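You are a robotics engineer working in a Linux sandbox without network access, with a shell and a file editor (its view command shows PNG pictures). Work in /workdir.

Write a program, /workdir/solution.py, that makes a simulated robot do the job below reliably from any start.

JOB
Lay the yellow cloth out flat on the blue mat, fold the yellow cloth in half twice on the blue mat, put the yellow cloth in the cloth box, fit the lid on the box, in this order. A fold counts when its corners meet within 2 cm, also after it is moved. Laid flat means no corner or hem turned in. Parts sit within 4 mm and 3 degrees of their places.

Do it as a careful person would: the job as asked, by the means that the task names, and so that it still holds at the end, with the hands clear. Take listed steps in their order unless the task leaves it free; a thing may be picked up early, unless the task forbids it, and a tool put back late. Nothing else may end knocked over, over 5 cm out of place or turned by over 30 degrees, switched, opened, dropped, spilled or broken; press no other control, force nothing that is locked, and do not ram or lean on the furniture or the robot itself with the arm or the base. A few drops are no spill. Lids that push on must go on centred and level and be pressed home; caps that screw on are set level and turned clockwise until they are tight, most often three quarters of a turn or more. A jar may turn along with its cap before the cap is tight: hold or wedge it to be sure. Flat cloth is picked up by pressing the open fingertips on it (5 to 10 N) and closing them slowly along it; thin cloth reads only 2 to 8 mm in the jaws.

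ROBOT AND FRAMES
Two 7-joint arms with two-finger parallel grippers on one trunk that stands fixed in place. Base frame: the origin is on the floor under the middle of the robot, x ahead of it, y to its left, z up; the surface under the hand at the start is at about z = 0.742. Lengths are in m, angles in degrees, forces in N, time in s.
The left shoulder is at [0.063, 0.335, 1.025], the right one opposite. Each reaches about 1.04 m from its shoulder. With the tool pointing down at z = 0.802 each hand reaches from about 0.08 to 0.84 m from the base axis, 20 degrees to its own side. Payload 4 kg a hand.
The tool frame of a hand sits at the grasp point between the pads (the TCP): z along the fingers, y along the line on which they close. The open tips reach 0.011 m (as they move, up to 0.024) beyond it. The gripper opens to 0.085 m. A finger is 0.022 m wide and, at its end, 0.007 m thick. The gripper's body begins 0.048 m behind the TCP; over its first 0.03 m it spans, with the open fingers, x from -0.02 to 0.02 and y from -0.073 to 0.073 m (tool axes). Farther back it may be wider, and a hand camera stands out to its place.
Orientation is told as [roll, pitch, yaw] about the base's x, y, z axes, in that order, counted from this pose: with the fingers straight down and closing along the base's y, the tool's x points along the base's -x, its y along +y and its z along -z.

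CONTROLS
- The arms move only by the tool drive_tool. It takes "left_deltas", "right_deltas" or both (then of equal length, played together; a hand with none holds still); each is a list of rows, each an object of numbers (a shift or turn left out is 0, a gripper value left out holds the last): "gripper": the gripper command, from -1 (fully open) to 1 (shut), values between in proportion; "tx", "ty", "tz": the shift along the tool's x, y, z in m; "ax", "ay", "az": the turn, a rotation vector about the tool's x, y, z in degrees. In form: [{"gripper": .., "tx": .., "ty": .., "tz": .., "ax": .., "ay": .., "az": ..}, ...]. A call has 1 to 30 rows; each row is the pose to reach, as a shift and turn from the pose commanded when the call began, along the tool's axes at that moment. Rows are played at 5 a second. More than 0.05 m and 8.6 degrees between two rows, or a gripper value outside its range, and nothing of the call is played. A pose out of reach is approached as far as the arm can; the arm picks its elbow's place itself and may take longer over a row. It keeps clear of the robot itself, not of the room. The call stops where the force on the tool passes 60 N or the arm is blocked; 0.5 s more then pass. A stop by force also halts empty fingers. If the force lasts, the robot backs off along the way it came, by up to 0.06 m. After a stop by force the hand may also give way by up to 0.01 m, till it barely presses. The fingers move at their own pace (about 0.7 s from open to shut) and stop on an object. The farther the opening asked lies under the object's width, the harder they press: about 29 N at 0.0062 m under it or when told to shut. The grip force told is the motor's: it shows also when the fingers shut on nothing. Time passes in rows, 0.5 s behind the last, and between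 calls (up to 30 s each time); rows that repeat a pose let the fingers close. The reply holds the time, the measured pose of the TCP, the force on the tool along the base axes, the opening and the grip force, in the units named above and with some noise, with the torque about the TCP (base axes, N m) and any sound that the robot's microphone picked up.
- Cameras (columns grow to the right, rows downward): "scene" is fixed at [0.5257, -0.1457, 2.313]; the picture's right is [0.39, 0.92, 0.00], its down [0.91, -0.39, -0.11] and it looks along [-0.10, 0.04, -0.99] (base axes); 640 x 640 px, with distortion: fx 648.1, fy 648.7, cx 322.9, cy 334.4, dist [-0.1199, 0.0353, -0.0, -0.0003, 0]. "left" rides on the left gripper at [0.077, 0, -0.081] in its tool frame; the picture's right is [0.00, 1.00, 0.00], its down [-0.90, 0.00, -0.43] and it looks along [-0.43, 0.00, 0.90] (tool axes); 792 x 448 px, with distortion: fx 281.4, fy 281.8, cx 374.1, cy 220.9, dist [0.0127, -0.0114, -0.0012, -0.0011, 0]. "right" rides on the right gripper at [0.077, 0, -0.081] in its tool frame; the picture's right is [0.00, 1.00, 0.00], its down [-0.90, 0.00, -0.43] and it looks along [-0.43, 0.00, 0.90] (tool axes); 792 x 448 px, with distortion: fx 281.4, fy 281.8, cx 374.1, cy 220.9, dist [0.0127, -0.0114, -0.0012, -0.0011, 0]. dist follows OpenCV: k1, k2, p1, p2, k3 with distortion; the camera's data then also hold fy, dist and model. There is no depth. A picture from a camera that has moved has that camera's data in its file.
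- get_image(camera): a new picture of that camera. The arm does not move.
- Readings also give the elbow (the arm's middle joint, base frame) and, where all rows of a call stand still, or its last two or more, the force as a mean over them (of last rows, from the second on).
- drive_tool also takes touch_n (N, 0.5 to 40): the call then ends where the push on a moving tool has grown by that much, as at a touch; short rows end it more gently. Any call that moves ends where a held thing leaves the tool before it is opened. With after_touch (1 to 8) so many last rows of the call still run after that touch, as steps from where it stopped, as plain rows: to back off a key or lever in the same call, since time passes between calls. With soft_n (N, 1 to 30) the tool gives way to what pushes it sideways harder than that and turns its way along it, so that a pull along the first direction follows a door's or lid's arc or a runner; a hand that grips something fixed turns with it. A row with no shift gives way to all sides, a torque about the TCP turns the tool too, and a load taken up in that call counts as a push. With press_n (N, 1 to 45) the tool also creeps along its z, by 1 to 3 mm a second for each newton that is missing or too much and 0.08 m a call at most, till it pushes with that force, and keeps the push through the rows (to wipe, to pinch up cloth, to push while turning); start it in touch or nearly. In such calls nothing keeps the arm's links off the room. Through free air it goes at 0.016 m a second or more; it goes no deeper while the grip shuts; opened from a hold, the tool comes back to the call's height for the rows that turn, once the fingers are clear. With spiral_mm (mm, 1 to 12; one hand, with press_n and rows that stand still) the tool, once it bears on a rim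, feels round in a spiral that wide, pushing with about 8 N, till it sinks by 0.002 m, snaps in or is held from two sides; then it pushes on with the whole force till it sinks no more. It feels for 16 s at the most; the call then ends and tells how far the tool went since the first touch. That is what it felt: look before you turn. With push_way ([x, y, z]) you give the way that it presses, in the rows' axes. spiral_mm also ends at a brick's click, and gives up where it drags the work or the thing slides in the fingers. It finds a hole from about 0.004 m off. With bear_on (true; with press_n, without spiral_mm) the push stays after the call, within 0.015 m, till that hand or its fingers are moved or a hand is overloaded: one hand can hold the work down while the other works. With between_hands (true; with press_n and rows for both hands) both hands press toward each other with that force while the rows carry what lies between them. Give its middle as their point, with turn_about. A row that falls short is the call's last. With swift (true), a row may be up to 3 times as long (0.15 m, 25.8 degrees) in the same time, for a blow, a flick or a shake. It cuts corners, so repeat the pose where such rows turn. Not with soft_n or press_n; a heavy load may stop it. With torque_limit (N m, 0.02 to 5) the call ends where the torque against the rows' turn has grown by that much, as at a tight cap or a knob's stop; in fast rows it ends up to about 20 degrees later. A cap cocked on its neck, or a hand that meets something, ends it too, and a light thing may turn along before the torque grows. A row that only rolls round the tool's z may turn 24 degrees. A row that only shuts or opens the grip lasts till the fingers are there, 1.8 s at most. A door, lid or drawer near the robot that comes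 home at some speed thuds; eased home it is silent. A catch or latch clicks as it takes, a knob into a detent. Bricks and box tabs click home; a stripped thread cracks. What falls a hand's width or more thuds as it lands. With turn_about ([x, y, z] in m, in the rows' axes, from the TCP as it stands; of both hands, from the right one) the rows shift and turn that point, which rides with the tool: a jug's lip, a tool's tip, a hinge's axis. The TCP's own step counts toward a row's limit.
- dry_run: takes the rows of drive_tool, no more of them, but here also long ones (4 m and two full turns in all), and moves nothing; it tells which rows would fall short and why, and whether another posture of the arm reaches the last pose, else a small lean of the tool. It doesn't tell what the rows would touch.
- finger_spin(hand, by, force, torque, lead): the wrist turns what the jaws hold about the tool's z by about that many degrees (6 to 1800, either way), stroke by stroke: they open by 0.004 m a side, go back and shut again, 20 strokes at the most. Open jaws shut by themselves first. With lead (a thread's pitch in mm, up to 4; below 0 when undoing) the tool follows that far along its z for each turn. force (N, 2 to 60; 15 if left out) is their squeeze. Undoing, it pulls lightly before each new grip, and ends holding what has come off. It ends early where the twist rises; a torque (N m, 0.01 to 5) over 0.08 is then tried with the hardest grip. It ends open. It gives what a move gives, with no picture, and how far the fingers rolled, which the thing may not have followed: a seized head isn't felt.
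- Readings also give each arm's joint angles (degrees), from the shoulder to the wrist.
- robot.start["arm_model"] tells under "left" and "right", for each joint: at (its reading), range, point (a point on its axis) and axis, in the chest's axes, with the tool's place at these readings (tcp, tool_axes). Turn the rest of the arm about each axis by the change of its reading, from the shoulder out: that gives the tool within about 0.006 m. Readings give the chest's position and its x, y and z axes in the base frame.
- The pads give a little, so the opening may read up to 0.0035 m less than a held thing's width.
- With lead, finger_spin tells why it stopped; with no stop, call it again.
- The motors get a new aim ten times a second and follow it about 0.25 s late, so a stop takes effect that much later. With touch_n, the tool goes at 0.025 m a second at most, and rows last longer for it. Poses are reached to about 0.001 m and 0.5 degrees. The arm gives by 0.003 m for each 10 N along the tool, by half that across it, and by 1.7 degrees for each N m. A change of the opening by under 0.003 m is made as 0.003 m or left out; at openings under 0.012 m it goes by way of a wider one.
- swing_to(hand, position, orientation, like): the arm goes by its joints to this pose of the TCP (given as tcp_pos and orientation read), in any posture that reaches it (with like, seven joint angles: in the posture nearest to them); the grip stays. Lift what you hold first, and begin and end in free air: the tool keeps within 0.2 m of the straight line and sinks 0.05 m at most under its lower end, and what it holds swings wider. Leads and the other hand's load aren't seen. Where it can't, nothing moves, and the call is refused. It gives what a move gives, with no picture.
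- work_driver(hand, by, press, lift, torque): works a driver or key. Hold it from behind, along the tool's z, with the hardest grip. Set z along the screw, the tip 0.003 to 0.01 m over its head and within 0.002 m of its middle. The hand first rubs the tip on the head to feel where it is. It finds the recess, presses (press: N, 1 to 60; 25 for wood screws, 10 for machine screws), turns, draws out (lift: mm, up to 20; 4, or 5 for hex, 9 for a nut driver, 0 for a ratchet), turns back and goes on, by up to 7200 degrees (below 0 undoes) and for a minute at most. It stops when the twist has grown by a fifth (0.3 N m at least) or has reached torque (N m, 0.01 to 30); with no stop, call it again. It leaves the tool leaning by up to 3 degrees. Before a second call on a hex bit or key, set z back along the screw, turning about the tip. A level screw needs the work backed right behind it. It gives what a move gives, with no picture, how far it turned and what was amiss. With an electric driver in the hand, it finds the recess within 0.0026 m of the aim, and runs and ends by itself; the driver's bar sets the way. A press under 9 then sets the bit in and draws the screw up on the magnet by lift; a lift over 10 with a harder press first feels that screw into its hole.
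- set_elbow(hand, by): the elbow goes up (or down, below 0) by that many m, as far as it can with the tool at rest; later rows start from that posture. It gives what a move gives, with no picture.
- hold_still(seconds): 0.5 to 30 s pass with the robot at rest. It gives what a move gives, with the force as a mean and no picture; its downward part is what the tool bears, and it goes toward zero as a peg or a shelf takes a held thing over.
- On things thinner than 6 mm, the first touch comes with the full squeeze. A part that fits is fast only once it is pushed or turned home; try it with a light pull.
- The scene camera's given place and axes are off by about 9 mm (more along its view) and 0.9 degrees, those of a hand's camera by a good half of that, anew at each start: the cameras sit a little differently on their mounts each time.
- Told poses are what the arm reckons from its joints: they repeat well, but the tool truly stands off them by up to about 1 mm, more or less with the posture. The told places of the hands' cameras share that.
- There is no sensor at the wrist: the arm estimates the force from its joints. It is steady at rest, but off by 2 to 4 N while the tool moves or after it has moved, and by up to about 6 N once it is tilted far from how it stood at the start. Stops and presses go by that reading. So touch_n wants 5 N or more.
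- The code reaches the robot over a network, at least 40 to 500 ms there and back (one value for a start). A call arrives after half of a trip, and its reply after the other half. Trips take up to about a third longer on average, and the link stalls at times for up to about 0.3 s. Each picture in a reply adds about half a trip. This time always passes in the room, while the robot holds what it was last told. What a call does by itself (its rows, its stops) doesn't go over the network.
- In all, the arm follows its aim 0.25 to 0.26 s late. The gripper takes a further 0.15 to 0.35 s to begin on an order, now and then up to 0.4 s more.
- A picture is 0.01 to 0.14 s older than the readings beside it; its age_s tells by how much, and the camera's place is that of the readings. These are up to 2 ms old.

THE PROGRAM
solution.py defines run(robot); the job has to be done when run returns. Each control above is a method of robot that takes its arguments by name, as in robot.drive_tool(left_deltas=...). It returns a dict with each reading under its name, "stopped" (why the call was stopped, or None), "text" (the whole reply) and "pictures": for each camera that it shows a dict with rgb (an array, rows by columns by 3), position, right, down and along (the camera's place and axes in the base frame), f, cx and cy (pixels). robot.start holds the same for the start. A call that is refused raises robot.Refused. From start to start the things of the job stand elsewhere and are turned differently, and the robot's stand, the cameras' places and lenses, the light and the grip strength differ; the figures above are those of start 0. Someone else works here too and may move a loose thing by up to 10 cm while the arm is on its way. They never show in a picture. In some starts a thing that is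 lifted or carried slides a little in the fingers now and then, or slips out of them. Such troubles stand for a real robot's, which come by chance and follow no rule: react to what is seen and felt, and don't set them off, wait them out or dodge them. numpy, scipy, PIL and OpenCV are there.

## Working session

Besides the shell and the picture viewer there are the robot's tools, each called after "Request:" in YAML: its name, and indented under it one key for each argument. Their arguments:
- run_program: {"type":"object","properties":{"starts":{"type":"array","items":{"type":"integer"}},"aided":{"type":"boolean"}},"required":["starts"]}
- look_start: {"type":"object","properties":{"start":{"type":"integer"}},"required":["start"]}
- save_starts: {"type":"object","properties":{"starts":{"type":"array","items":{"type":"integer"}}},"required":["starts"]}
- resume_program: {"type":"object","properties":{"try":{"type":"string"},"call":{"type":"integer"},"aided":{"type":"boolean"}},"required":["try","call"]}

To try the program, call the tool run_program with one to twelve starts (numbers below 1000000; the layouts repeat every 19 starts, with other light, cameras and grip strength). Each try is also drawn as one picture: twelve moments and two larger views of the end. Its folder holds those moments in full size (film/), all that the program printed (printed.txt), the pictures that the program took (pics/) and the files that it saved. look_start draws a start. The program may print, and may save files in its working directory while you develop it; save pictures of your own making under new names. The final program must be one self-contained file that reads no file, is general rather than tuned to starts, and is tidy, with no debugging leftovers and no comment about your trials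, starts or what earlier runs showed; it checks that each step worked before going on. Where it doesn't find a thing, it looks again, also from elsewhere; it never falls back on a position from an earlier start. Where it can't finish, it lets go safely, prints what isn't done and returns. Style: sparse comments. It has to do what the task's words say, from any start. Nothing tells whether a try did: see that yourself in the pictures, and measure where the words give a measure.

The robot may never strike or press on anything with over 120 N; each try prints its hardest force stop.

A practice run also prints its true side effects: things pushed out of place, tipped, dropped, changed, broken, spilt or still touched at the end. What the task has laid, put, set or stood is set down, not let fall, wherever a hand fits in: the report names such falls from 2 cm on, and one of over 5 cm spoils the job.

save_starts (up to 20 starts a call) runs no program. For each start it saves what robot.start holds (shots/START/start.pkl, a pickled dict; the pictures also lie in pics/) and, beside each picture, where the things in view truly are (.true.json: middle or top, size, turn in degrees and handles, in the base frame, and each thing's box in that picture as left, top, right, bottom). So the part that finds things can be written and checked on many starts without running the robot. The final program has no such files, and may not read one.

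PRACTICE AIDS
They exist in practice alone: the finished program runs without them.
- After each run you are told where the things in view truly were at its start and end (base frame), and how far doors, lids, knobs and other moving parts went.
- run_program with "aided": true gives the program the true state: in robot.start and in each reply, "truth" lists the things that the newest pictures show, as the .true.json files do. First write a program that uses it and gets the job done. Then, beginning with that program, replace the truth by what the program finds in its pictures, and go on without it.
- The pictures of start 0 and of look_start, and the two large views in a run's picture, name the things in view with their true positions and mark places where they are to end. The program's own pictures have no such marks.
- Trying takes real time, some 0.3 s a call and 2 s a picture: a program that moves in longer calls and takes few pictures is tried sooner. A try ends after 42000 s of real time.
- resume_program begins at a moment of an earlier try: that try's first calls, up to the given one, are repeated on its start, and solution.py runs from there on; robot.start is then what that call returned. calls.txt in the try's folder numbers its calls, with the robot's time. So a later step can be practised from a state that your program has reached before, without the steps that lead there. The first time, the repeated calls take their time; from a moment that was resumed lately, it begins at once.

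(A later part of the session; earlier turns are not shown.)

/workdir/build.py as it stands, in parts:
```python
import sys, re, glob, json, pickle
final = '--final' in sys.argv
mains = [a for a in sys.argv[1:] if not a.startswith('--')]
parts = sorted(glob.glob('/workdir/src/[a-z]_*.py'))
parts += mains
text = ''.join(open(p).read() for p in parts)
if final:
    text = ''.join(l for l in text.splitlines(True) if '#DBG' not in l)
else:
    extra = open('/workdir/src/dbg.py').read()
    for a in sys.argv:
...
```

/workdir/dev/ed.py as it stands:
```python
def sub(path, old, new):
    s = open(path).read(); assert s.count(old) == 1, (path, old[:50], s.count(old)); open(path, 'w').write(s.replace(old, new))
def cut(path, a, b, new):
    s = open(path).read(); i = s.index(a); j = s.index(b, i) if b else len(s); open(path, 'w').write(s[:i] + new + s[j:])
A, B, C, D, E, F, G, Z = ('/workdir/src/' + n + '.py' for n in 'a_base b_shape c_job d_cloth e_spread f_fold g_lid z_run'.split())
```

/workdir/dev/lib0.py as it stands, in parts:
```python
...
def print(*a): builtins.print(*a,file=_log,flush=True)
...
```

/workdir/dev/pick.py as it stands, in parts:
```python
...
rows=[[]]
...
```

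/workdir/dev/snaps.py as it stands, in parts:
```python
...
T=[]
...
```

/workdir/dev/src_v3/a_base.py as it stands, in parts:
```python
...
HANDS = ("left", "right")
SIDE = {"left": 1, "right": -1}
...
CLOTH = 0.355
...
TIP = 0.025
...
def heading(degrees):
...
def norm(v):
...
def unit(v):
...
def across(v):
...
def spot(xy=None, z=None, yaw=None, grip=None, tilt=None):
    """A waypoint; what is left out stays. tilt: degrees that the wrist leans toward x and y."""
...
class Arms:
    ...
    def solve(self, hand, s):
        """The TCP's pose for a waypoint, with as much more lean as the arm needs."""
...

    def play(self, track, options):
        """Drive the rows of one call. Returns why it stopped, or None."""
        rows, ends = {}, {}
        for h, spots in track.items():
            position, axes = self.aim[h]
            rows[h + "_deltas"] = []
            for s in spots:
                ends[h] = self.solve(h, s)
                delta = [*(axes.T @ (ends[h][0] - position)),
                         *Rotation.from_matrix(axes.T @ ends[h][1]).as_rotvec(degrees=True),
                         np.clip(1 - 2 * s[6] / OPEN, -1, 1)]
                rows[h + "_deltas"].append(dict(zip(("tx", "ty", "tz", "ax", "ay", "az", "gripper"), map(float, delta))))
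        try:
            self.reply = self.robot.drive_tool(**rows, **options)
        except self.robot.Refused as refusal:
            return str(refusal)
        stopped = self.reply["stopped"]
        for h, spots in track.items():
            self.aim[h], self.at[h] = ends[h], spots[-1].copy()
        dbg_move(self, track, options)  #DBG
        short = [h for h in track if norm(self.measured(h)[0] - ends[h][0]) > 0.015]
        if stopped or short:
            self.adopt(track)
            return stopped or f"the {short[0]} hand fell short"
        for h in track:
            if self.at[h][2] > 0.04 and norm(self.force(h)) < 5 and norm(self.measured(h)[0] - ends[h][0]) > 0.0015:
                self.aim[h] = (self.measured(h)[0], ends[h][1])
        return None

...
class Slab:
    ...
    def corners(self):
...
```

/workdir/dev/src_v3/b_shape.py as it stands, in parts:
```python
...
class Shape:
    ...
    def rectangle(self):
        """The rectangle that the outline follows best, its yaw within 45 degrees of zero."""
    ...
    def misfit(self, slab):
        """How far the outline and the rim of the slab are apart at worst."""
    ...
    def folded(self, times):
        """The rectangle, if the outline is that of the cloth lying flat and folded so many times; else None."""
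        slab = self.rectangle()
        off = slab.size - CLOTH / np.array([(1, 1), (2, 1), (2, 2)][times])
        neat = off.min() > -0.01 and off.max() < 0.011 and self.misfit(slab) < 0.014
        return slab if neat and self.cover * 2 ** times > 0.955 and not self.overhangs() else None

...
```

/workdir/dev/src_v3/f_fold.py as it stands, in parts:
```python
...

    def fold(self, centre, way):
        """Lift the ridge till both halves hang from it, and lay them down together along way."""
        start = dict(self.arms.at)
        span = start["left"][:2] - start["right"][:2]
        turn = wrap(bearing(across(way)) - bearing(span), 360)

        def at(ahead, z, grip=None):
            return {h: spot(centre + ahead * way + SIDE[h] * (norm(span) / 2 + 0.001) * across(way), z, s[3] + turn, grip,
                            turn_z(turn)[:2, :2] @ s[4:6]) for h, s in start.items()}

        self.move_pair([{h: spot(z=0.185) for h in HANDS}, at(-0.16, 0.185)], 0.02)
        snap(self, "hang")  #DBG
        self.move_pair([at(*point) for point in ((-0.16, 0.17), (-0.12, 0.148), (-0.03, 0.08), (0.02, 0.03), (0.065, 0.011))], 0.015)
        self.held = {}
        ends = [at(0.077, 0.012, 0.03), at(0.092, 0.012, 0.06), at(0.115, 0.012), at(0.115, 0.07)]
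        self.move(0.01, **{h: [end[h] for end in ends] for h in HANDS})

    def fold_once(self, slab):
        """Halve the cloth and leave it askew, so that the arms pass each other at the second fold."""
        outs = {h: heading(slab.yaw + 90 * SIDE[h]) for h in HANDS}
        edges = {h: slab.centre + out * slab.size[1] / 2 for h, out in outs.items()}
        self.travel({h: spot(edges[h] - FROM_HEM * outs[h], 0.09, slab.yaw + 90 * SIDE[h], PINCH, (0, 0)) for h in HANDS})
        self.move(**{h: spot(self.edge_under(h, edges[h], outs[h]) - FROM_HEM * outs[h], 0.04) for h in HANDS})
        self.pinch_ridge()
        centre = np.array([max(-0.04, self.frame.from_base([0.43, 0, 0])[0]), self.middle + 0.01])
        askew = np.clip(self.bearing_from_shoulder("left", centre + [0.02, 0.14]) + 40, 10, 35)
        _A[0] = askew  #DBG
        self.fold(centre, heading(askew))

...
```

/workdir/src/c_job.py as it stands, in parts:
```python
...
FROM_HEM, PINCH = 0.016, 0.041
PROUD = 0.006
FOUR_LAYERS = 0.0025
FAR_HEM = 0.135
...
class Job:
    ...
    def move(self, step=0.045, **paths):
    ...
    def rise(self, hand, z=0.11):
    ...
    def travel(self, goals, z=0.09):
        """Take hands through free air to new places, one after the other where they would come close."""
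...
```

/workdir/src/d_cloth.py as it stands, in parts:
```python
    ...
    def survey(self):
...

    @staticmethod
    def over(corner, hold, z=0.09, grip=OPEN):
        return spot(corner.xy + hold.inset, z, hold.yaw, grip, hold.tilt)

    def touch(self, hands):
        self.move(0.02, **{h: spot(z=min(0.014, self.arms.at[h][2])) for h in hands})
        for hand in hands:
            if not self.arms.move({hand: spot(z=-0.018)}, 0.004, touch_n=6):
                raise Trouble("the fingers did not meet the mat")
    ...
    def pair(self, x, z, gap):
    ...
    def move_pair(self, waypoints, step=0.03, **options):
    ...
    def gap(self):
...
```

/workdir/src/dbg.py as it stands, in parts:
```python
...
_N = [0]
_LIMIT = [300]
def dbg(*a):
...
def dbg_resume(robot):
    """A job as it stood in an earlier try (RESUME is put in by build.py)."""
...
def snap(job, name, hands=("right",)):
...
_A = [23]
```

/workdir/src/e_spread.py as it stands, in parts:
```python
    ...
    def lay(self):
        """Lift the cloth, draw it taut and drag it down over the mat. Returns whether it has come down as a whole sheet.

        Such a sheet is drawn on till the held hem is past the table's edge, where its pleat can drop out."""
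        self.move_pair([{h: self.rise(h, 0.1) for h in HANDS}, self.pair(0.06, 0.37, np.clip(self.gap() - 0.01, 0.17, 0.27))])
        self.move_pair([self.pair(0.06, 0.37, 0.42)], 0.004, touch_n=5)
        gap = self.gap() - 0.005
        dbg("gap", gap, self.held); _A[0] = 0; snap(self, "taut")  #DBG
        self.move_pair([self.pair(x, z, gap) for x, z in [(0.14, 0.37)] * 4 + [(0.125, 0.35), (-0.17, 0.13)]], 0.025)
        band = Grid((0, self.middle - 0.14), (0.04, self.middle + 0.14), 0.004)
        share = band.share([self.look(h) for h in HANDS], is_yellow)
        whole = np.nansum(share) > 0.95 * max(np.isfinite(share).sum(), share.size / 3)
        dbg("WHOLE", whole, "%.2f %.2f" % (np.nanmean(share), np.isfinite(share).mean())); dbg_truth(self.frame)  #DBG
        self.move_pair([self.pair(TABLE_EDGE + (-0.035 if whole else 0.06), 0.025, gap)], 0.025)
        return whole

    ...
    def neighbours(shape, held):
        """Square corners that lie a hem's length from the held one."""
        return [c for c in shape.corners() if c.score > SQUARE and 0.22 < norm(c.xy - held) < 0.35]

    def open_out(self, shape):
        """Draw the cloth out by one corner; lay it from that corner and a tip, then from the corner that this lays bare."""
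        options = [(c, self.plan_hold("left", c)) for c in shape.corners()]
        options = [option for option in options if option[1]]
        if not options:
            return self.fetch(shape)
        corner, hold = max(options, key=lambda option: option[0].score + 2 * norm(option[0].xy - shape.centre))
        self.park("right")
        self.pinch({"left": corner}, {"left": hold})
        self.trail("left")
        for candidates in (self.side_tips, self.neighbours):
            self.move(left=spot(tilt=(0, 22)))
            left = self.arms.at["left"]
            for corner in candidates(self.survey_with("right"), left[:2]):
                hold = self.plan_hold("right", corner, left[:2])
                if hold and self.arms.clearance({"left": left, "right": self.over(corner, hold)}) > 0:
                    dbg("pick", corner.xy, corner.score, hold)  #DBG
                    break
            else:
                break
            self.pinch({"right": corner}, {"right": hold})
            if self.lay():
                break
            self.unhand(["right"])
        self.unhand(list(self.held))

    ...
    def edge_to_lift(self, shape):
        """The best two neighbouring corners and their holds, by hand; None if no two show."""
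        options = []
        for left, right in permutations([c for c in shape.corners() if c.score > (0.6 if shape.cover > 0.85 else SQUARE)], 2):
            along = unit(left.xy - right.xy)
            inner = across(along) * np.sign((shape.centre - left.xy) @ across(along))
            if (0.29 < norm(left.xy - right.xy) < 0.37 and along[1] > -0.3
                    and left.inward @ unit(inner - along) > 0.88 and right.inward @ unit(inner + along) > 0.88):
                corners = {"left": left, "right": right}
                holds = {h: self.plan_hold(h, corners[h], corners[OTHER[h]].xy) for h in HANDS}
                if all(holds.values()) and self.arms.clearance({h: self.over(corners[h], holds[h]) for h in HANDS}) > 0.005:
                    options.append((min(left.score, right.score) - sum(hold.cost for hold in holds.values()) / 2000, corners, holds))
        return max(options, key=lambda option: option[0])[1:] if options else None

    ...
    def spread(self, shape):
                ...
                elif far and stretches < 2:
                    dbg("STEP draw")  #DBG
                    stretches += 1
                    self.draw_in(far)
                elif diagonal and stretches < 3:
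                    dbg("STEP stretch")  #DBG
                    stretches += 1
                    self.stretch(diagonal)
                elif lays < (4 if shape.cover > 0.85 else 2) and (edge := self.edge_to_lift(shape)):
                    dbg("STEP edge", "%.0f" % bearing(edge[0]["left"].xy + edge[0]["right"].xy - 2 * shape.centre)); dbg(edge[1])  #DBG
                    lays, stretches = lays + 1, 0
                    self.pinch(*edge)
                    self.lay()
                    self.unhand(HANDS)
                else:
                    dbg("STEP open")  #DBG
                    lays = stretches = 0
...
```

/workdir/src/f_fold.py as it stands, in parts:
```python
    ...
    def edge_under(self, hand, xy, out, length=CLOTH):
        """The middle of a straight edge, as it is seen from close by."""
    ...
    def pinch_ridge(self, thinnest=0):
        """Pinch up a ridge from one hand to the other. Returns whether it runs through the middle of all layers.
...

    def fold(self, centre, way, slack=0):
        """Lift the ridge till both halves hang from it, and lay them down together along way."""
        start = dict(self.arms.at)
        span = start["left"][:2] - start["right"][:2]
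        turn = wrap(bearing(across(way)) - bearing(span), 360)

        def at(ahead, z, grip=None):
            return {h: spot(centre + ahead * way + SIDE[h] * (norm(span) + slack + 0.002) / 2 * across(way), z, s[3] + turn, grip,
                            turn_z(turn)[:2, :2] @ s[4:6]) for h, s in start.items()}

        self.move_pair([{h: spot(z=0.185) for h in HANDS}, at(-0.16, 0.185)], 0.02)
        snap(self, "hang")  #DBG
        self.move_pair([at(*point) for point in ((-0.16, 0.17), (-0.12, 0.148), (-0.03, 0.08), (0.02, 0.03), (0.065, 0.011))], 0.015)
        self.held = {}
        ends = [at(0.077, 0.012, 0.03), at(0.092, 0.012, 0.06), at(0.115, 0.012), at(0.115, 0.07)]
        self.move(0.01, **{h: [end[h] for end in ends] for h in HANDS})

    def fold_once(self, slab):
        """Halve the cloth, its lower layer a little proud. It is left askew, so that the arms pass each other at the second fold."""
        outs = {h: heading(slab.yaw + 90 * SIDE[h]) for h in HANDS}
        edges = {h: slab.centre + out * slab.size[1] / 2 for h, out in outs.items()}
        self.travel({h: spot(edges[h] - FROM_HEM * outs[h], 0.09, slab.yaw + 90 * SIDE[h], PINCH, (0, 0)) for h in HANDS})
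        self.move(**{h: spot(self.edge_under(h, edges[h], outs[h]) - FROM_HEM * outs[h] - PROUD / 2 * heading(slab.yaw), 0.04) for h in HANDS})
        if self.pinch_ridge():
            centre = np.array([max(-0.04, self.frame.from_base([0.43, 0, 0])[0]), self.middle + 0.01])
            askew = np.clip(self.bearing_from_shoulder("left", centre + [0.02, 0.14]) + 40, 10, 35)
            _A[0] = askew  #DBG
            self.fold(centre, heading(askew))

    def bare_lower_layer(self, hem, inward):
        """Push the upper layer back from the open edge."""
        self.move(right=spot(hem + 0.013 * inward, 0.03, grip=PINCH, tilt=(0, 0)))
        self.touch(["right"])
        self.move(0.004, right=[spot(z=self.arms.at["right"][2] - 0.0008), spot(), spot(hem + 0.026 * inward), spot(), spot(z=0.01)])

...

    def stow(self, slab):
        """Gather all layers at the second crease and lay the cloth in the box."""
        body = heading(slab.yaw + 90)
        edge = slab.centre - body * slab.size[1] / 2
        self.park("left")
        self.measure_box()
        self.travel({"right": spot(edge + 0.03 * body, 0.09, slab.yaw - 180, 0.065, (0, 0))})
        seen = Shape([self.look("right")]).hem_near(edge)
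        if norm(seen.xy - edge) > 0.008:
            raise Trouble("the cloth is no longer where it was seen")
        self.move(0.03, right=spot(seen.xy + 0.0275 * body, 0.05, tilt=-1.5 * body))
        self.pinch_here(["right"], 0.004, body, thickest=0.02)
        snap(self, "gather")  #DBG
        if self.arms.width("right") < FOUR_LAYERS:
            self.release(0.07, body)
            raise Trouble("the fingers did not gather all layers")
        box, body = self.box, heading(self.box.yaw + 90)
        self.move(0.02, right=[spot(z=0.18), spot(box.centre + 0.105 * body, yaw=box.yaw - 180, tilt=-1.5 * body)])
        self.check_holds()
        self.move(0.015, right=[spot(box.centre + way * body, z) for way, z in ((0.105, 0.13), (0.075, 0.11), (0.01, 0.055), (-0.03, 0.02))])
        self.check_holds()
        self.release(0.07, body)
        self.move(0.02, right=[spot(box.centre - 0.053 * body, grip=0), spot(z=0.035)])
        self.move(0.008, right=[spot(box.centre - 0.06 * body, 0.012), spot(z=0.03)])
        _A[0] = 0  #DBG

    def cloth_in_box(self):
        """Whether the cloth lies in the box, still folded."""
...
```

View /tmp/a.png

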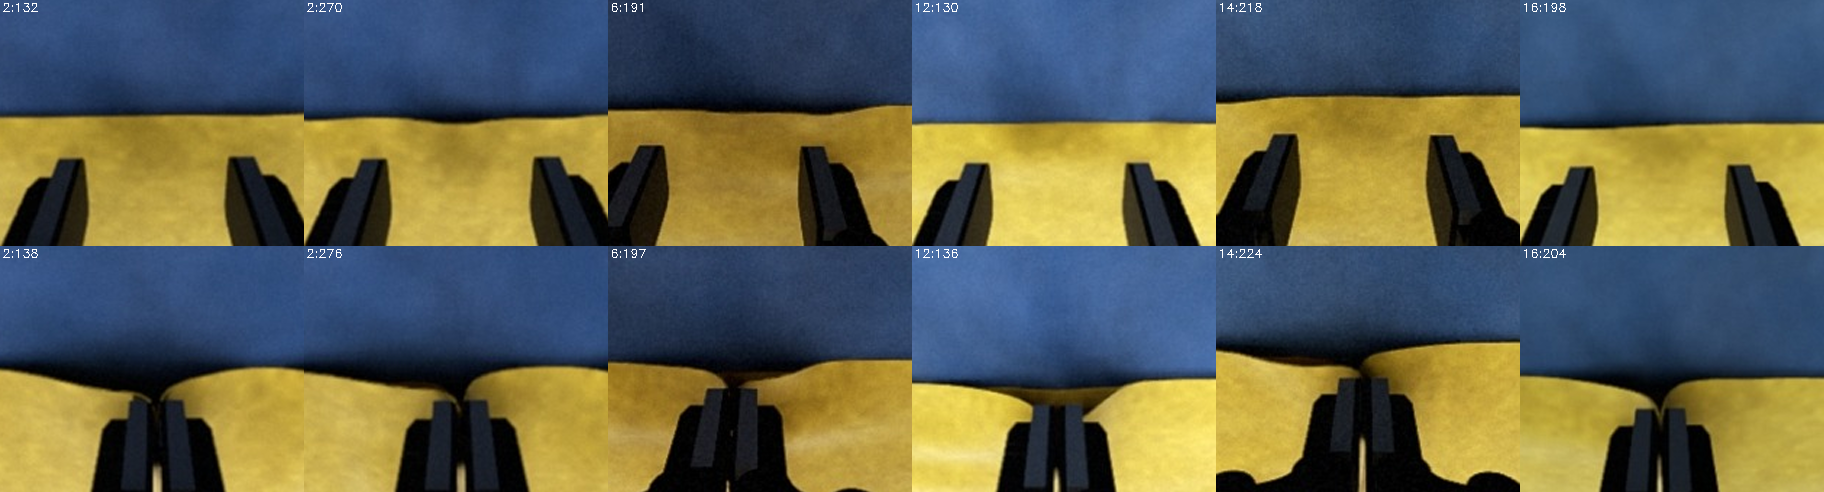

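```bash
cd /workdir && python3 dev/folds.py 040 hang | grep -A2 first | grep -v "^--" | cut -c1-140
```

```text
2 first  [107] 360x356@0 (132 222 3) (136 -134 1) (-220 -135 1) (-224 219 1) top 0.005 gaps []
       -- 121 hang (-159 237 23) (-184 -117 23) (-188 -116 24) (-188 237 24) top 198 2.1/33 2.1/33
    -> [126] 182x359@22 (-105 241 1) (-105 -117 1) (-111 -116 1) (-113 239 1) top 0.016 gaps [6,8]
2 first  [245] 359x358@1 (138 218 2) (135 -140 1) (-222 -135 1) (-218 215 1) top 0.005 gaps []
       -- 259 hang (-170 242 22) (-185 -114 21) (-186 -116 22) (-190 237 23) top 198 2.1/32 2.1/31
    -> [264] 182x360@21 (-102 243 1) (-102 -116 2) (-106 -116 4) (-109 235 1) top 0.015 gaps [4,10]
6 first  [167] 358x356@-0 (134 -133 2) (-221 -129 1) (-220 224 1) (128 219 11) top 0.011 gaps []
       -- 181 hang (-156 -113 24) (-160 -107 23) (-170 246 24) (-147 237 35) top 200 2.0/30 2.0/30
    -> [186] 183x360@33 (-87 -114 1) (-96 -110 1) (-94 245 3) (-83 241 1) top 0.016 gaps [10,10]
7 first  [277] 359x357@1 (137 218 3) (-218 215 6) (-222 -137 1) (134 -137 1) top 0.006 gaps []
       -- 291 hang (-154 234 25) (-169 230 24) (-169 -123 22) (-170 -116 26) top 199 2.0/40 2.0/41
    -> [296] 183x359@10 (-102 232 1) (-108 228 7) (-105 -125 2) (-97 -121 1) top 0.015 gaps [8,8]
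12 first  [106] 356x356@0 (136 -137 1) (-221 -139 1) (-221 217 1) (132 218 6) top 0.006 gaps []
       -- 120 hang (-153 -113 23) (-167 -114 23) (-173 242 22) (-156 242 25) top 199 1.9/31 1.9/31
    -> [125] 182x360@32 (-90 -114 1) (-97 -116 1) (-98 242 3) (-87 241 1) top 0.016 gaps [7,11]
14 first  [193] 355x353@3 (-221 -130 3) (130 -131 1) (134 223 1) (-218 218 1) top 0.007 gaps []
       -- 207 hang (-183 -113 25) (-175 -110 27) (-184 237 29) (-183 238 24) top 199 2.1/43 2.1/38
    -> [212] 181x358@17 (-116 -114 2) (-106 -112 1) (-106 241 5) (-116 238 1) top 0.015 gaps [10,10]
16 first  [106] 356x358@0 (-224 217 1) (-223 -138 1) (134 -135 1) (131 219 1) top 0.005 gaps []
       -- 120 hang (-168 246 28) (-172 -111 19) (-164 -112 23) (-161 243 29) top 197 2.0/27 2.0/27
    -> [125] 182x360@30 (-96 246 2) (-102 -111 2) (-95 -113 2) (-93 243 1) top 0.014 gaps [4,7]
16 first  [174] 360x358@0 (133 221 1) (136 -136 1) (-222 -138 3) (-223 217 1) top 0.005 gaps []
       -- 188 hang (-161 244 22) (-163 -112 21) (-178 -115 22) (-184 240 22) top 198 2.0/27 2.0/27
    -> [193] 182x360@31 (-85 247 1) (-97 -110 1) (-103 -112 2) (-96 243 1) top 0.015 gaps [6,11]
```

```bash
cd /workdir && python3 dev/pick.py 250 040 0:256,297 5:235 7:135,155,175,216,236,245 6:77,118,138 12:77 16:77,125,145 3:280 14:184,193 12:280,289
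```

```text
(no output)
```

View /tmp/a.png

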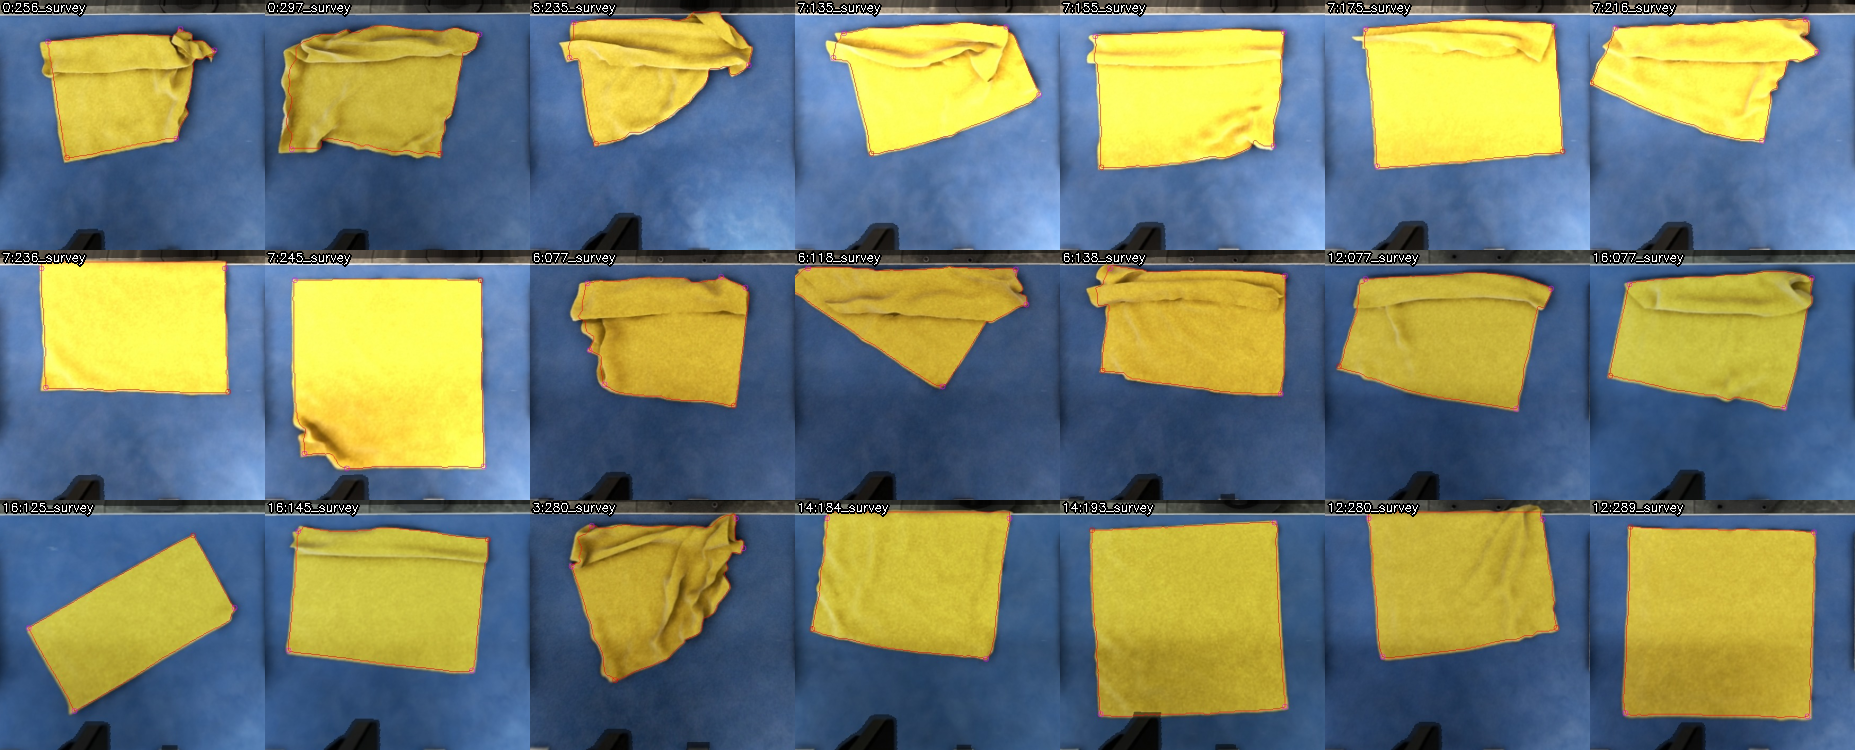

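```bash
cd /workdir && grep -h -A1 WHOLE runs/040_start*/log.txt | grep -v "^--" | paste - - | python3 -c "
import sys,re
o=[]
for l in sys.stdin:
    w=l.split(); k=eval(re.search(r'\[\[.*\]\]',l)[0]); xs=sorted(int(p[0]*1000) for p in k)
    o.append((float(w[2]),w[3],xs[2:],re.search(r'open (\S+)',l)[1]))
print(' | '.join('%.2f %s %s o%s'%x for x in sorted(o) if x[0]>0.3))"
python3 - <<'EOF'
import sys; sys.path.insert(0,'dev')
from ed import *
cut(E, '        self.move_pair([{h: self.rise(h, 0.1)', '        gap = self.gap() - 0.005', '''        way = unit(self.arms.at["left"][:2] - self.arms.at["right"][:2])

        def aloft(gap):
            return {h: spot([-0.03, self.middle] + SIDE[h] * way * gap / 2, 0.37) for h in HANDS}

        self.move_pair([{h: self.rise(h, 0.1) for h in HANDS}, aloft(max(0.17, self.gap() - 0.01))])
        if way[1] < 0.9:
            self.move_pair([aloft(0.34)], 0.004, touch_n=5)
        self.move_pair([self.pair(0.06, 0.37, np.clip(self.gap() - 0.01, 0.17, 0.27))])
        self.move_pair([self.pair(0.06, 0.37, 0.42)], 0.004, touch_n=5)
''')
cut(E, '        """Square corners that lie a hem', '    def open_out', '''        """The square corners that have hung lowest."""
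        return [c for c in shape.corners() if c.score > 0.65 and c.inward[0] < -0.6 and c.xy[0] > held[0] + 0.06]

''')
sub(E, 'if (0.29 < norm(left.xy - right.xy)', 'if (0.26 < norm(left.xy - right.xy)')
sub(E, 'lays < (4 if shape.cover > 0.85 else 2)', 'lays < (4 if shape.cover > 0.6 else 2)')
sub(B, 'self.misfit(slab) < 0.014', 'self.misfit(slab) < (0.018 if times else 0.014)')
sub(A, '''            for s in spots:
                ends[h] = self.solve(h, s)
''', '''            ends[h] = self.aim[h]
            for s in spots:
                ends[h] = self.next_pose(ends[h], self.solve(h, s))
''')
sub(A, '''    def play(self, track''', '''    @staticmethod
    def next_pose(last, wanted):
        """The wanted pose, turned no farther from the last than a row allows."""
        turn = Rotation.from_matrix(last[1].T @ wanted[1]).as_rotvec(degrees=True)
        axes = last[1] @ Rotation.from_rotvec(unit(turn) * min(norm(turn), 8.3), degrees=True).as_matrix()
        return wanted[0] + TIP * (wanted[1] - axes)[:, 2], axes

    def play(self, track''')
sub(F, ' - PROUD / 2 * heading(slab.yaw)', '')
sub(F, 'Halve the cloth, its lower layer a little proud. It is left askew,', 'Halve the cloth and leave it askew,')
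sub(C, 'PROUD = 0.006\n', '')
cut(F, '    def bare_lower_layer', '    def stow', '''    def bare_lower_layer(self, crease, hem, out):
        """Drag the upper layer toward the crease till a strip of the lower one shows. Returns the middle of that strip's hem."""
        start, first, drawn = crease - 0.05 * out, hem, 0.012
        self.move(left=spot(start, 0.03))
        self.touch(["left"])
        z = self.arms.at["left"][2] - 0.0008
        for _ in range(5):
            self.move(0.004, left=[spot(z=z), spot(start + drawn * out)])
            hem = self.edge_under("right", hem, -out)
            strip = drawn - (hem - first) @ out
            dbg("STRIP", drawn, strip); snap(self, "drag")  #DBG
            if strip > 0.005:
                break
            drawn += 0.008 - max(strip, 0)
        self.move(0.02, left=spot(z=0.08))
        return hem

    def fold_again(self, slab):
        """Fold across the first crease. At the open edge the fingers bear on the lower layer, which brings the upper one along."""
        out = heading(slab.yaw)
        crease, hem = (slab.centre + side * out * slab.size[0] / 2 for side in (1, -1))
        self.travel({"left": spot(crease - FROM_HEM * out, 0.08, slab.yaw + 180, PINCH, 4 * out),
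                     "right": spot(hem - 0.01 * out, 0.08, slab.yaw, PINCH, (0, 0))})
        hem = self.bare_lower_layer(crease, self.edge_under("right", hem, -out), out)
        self.move(left=spot(hem + (CLOTH / 2 - FROM_HEM) * out))
        crease = self.edge_under("left", hem + CLOTH / 2 * out, out)
        self.move(0.025, left=spot(crease - FROM_HEM * out, 0.025), right=spot(hem + 0.0127 * out, 0.016, tilt=-14 * out))
        snap(self, "bare")  #DBG
        if self.pinch_ridge(FOUR_LAYERS):
            self.fold(slab.centre - 0.05 * across(out), -across(out))

''')
sub(F, 'def fold(self, centre, way, slack=0):', 'def fold(self, centre, way):')
sub(F, '(norm(span) + slack + 0.002) / 2', '(norm(span) / 2 + 0.001)')
EOF
cat > dev/x17.py <<'EOF'

def run(robot):
    job = dbg_resume(robot); arms = job.arms; _LIMIT[0] = _N[0] + 150
    try:
        slab = job.survey().rectangle(); _A[0] = slab.yaw
        job.fold_again(slab)
        shape = job.survey()
        if shape.folded(2):
            job.stow(shape.folded(2)); dbg(job.cloth_in_box())
    except Exception:
        dbg(_tb.format_exc()); print(_tb.format_exc()[-60:])
EOF
python3 build.py && python3 dev/mock.py 2>&1 | tail -3; python3 build.py dev/x17.py --resume=040_start12:125
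```

```text
0.31 1.00 [-81, 24] o0.45 | 0.35 1.00 [-2, 22] o0.5 | 0.35 1.00 [14, 52] o0.37 | 0.36 1.00 [-48, 32] o0.52 | 0.37 1.00 [-50, 36] o0.46 | 0.38 1.00 [-83, 29] o0.38 | 0.47 1.00 [-144, 44] o0.39 | 0.52 1.00 [-104, 60] o0.44 | 0.79 0.61 [-5, 46] o0.55 | 0.89 1.00 [31, 32] o0.61 | 0.91 0.89 [16, 46] o0.6 | 0.92 0.84 [14, 51] o0.6 | 0.95 1.00 [22, 66] o0.62 | 0.98 1.00 [18, 34] o0.56 | 0.99 0.67 [17, 34] o0.55 | 0.99 1.00 [7, 37] o0.58 | 1.00 0.75 [39, 51] o0.62 | 1.00 0.78 [53, 54] o0.64 | 1.00 0.79 [31, 37] o0.61 | 1.00 0.80 [47, 53] o0.63 | 1.00 0.90 [37, 45] o0.63 | 1.00 1.00 [52, 57] o0.68
1493 lines
f2 ok 19
stow ok 18
w ok 7
1505 lines
```

Request:
resume_program:
  try: "040_start12"
  call: 125
  aided: true

```text
start 12: the program ran to its end; ended at 290 s after 34 calls; force stops 0; side effects: none; picture: runs/041_start12/film.png
truly, at the start (base frame, m): yellow cloth middle [0.636, 0.013, 0.762], its own corners [[0.592, 0.039, 0.743], [0.527, -0.019, 0.751], [0.628, -0.054, 0.743], [0.736, 0.151, 0.743]], 27% lying open; blue mat top [0.575, 0.044, 0.742], turned 178.0 degrees; cloth box top [0.514, -0.298, 0.746], turned -92.0 degrees; box lid middle [0.633, 0.344, 0.761], turned 72.0 degrees; cloth box middle [0.514, -0.298, 0.764], turned -92.0 degrees
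truly, at the end (base frame, m): yellow cloth middle [0.556, 0.061, 0.746], its own corners [[0.443, 0.095, 0.743], [0.455, 0.111, 0.744], [0.436, 0.077, 0.747], [0.437, 0.093, 0.743]], 27% lying open; blue mat top [0.575, 0.044, 0.742], turned 178.0 degrees; cloth box top [0.514, -0.298, 0.746], turned -92.0 degrees; box lid middle [0.513, 0.473, 0.761], turned 87.0 degrees; cloth box middle [0.514, -0.298, 0.764], turned -92.0 degrees
```

```bash
cd /workdir && cat > dev/k.sh <<'EOF'
grep -E "^--|STRIP|GRIP|ENDS|TROUBLE|Error|Trouble|^edge|^\[" /workdir/runs/$1/log.txt | sed 's/corners.*//' | cut -c1-${2:-130}
EOF
chmod +x dev/k.sh; dev/k.sh 041_start12
```

```text
[128] survey cover 0.513 rect 0.182x0.360 yaw 32 misfit 0.007 
edge right [0.0014, 0.1793, -0.1796]
edge right [-0.0095, 0.1768, -0.1779]
STRIP 0.012 0.0035
-- 136 drag (-90 -115 1) (-90 -113 2) (-96 237 4) (-88 242 1) top 9 gaps [2, 9]
edge right [-0.0008, 0.1776, -0.1778]
STRIP 0.0165 0.0082
-- 139 drag (-90 -115 1) (-87 -111 2) (-93 234 4) (-88 242 1) top 11 gaps [5, 9]
edge left [0.0024, 0.1778, -0.1835]
-- 144 bare (-90 -115 1) (-87 -112 2) (-93 234 4) (-88 242 1) top 10 gaps [4, 9]
GRIP 0 l:1.5/31 r:2.8/31
-- 150 pinch (-88 -97 1) (-84 -94 2) (-98 212 3) (-88 227 1) top 33 gaps [4, 17]
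ENDS [[0.164, 0.172], [0.165, 0.158]]
-- 154 hang (-85 161 20) (-60 158 8) (-94 184 37) (-87 160 21) top 200 gaps [1, 27, 29, 29, 30, 51]
[159] survey cover 0.263 rect 0.191x0.182 yaw 30 misfit 0.013 
```

```bash
cd /workdir && python3 dev/snaps.py 041_start12 200 560 90 448 1.05; python3 - <<'EOF'
import cv2,glob,numpy as np
a=cv2.imread('/tmp/a.png'); fs=sorted(glob.glob('/workdir/runs/041_start12/pics/*left.png')); print([f[-14:] for f in fs])
T=[cv2.resize(cv2.imread(f)[90:448,100:660],None,fx=0.9,fy=0.9) for f in fs[1:3]]
m=cv2.imread('/workdir/runs/041_start12/m159_survey.jpg')[130:452,190:512]
b=np.hstack(T+[m]); b=np.pad(b,((0,0),(0,a.shape[1]-b.shape[1]),(0,0))); cv2.imwrite('/tmp/a.png',np.vstack([a,b]))
EOF
```

```text
['s/155_left.png', 's/171_left.png', 's/181_left.png', 's/190_left.png']
```

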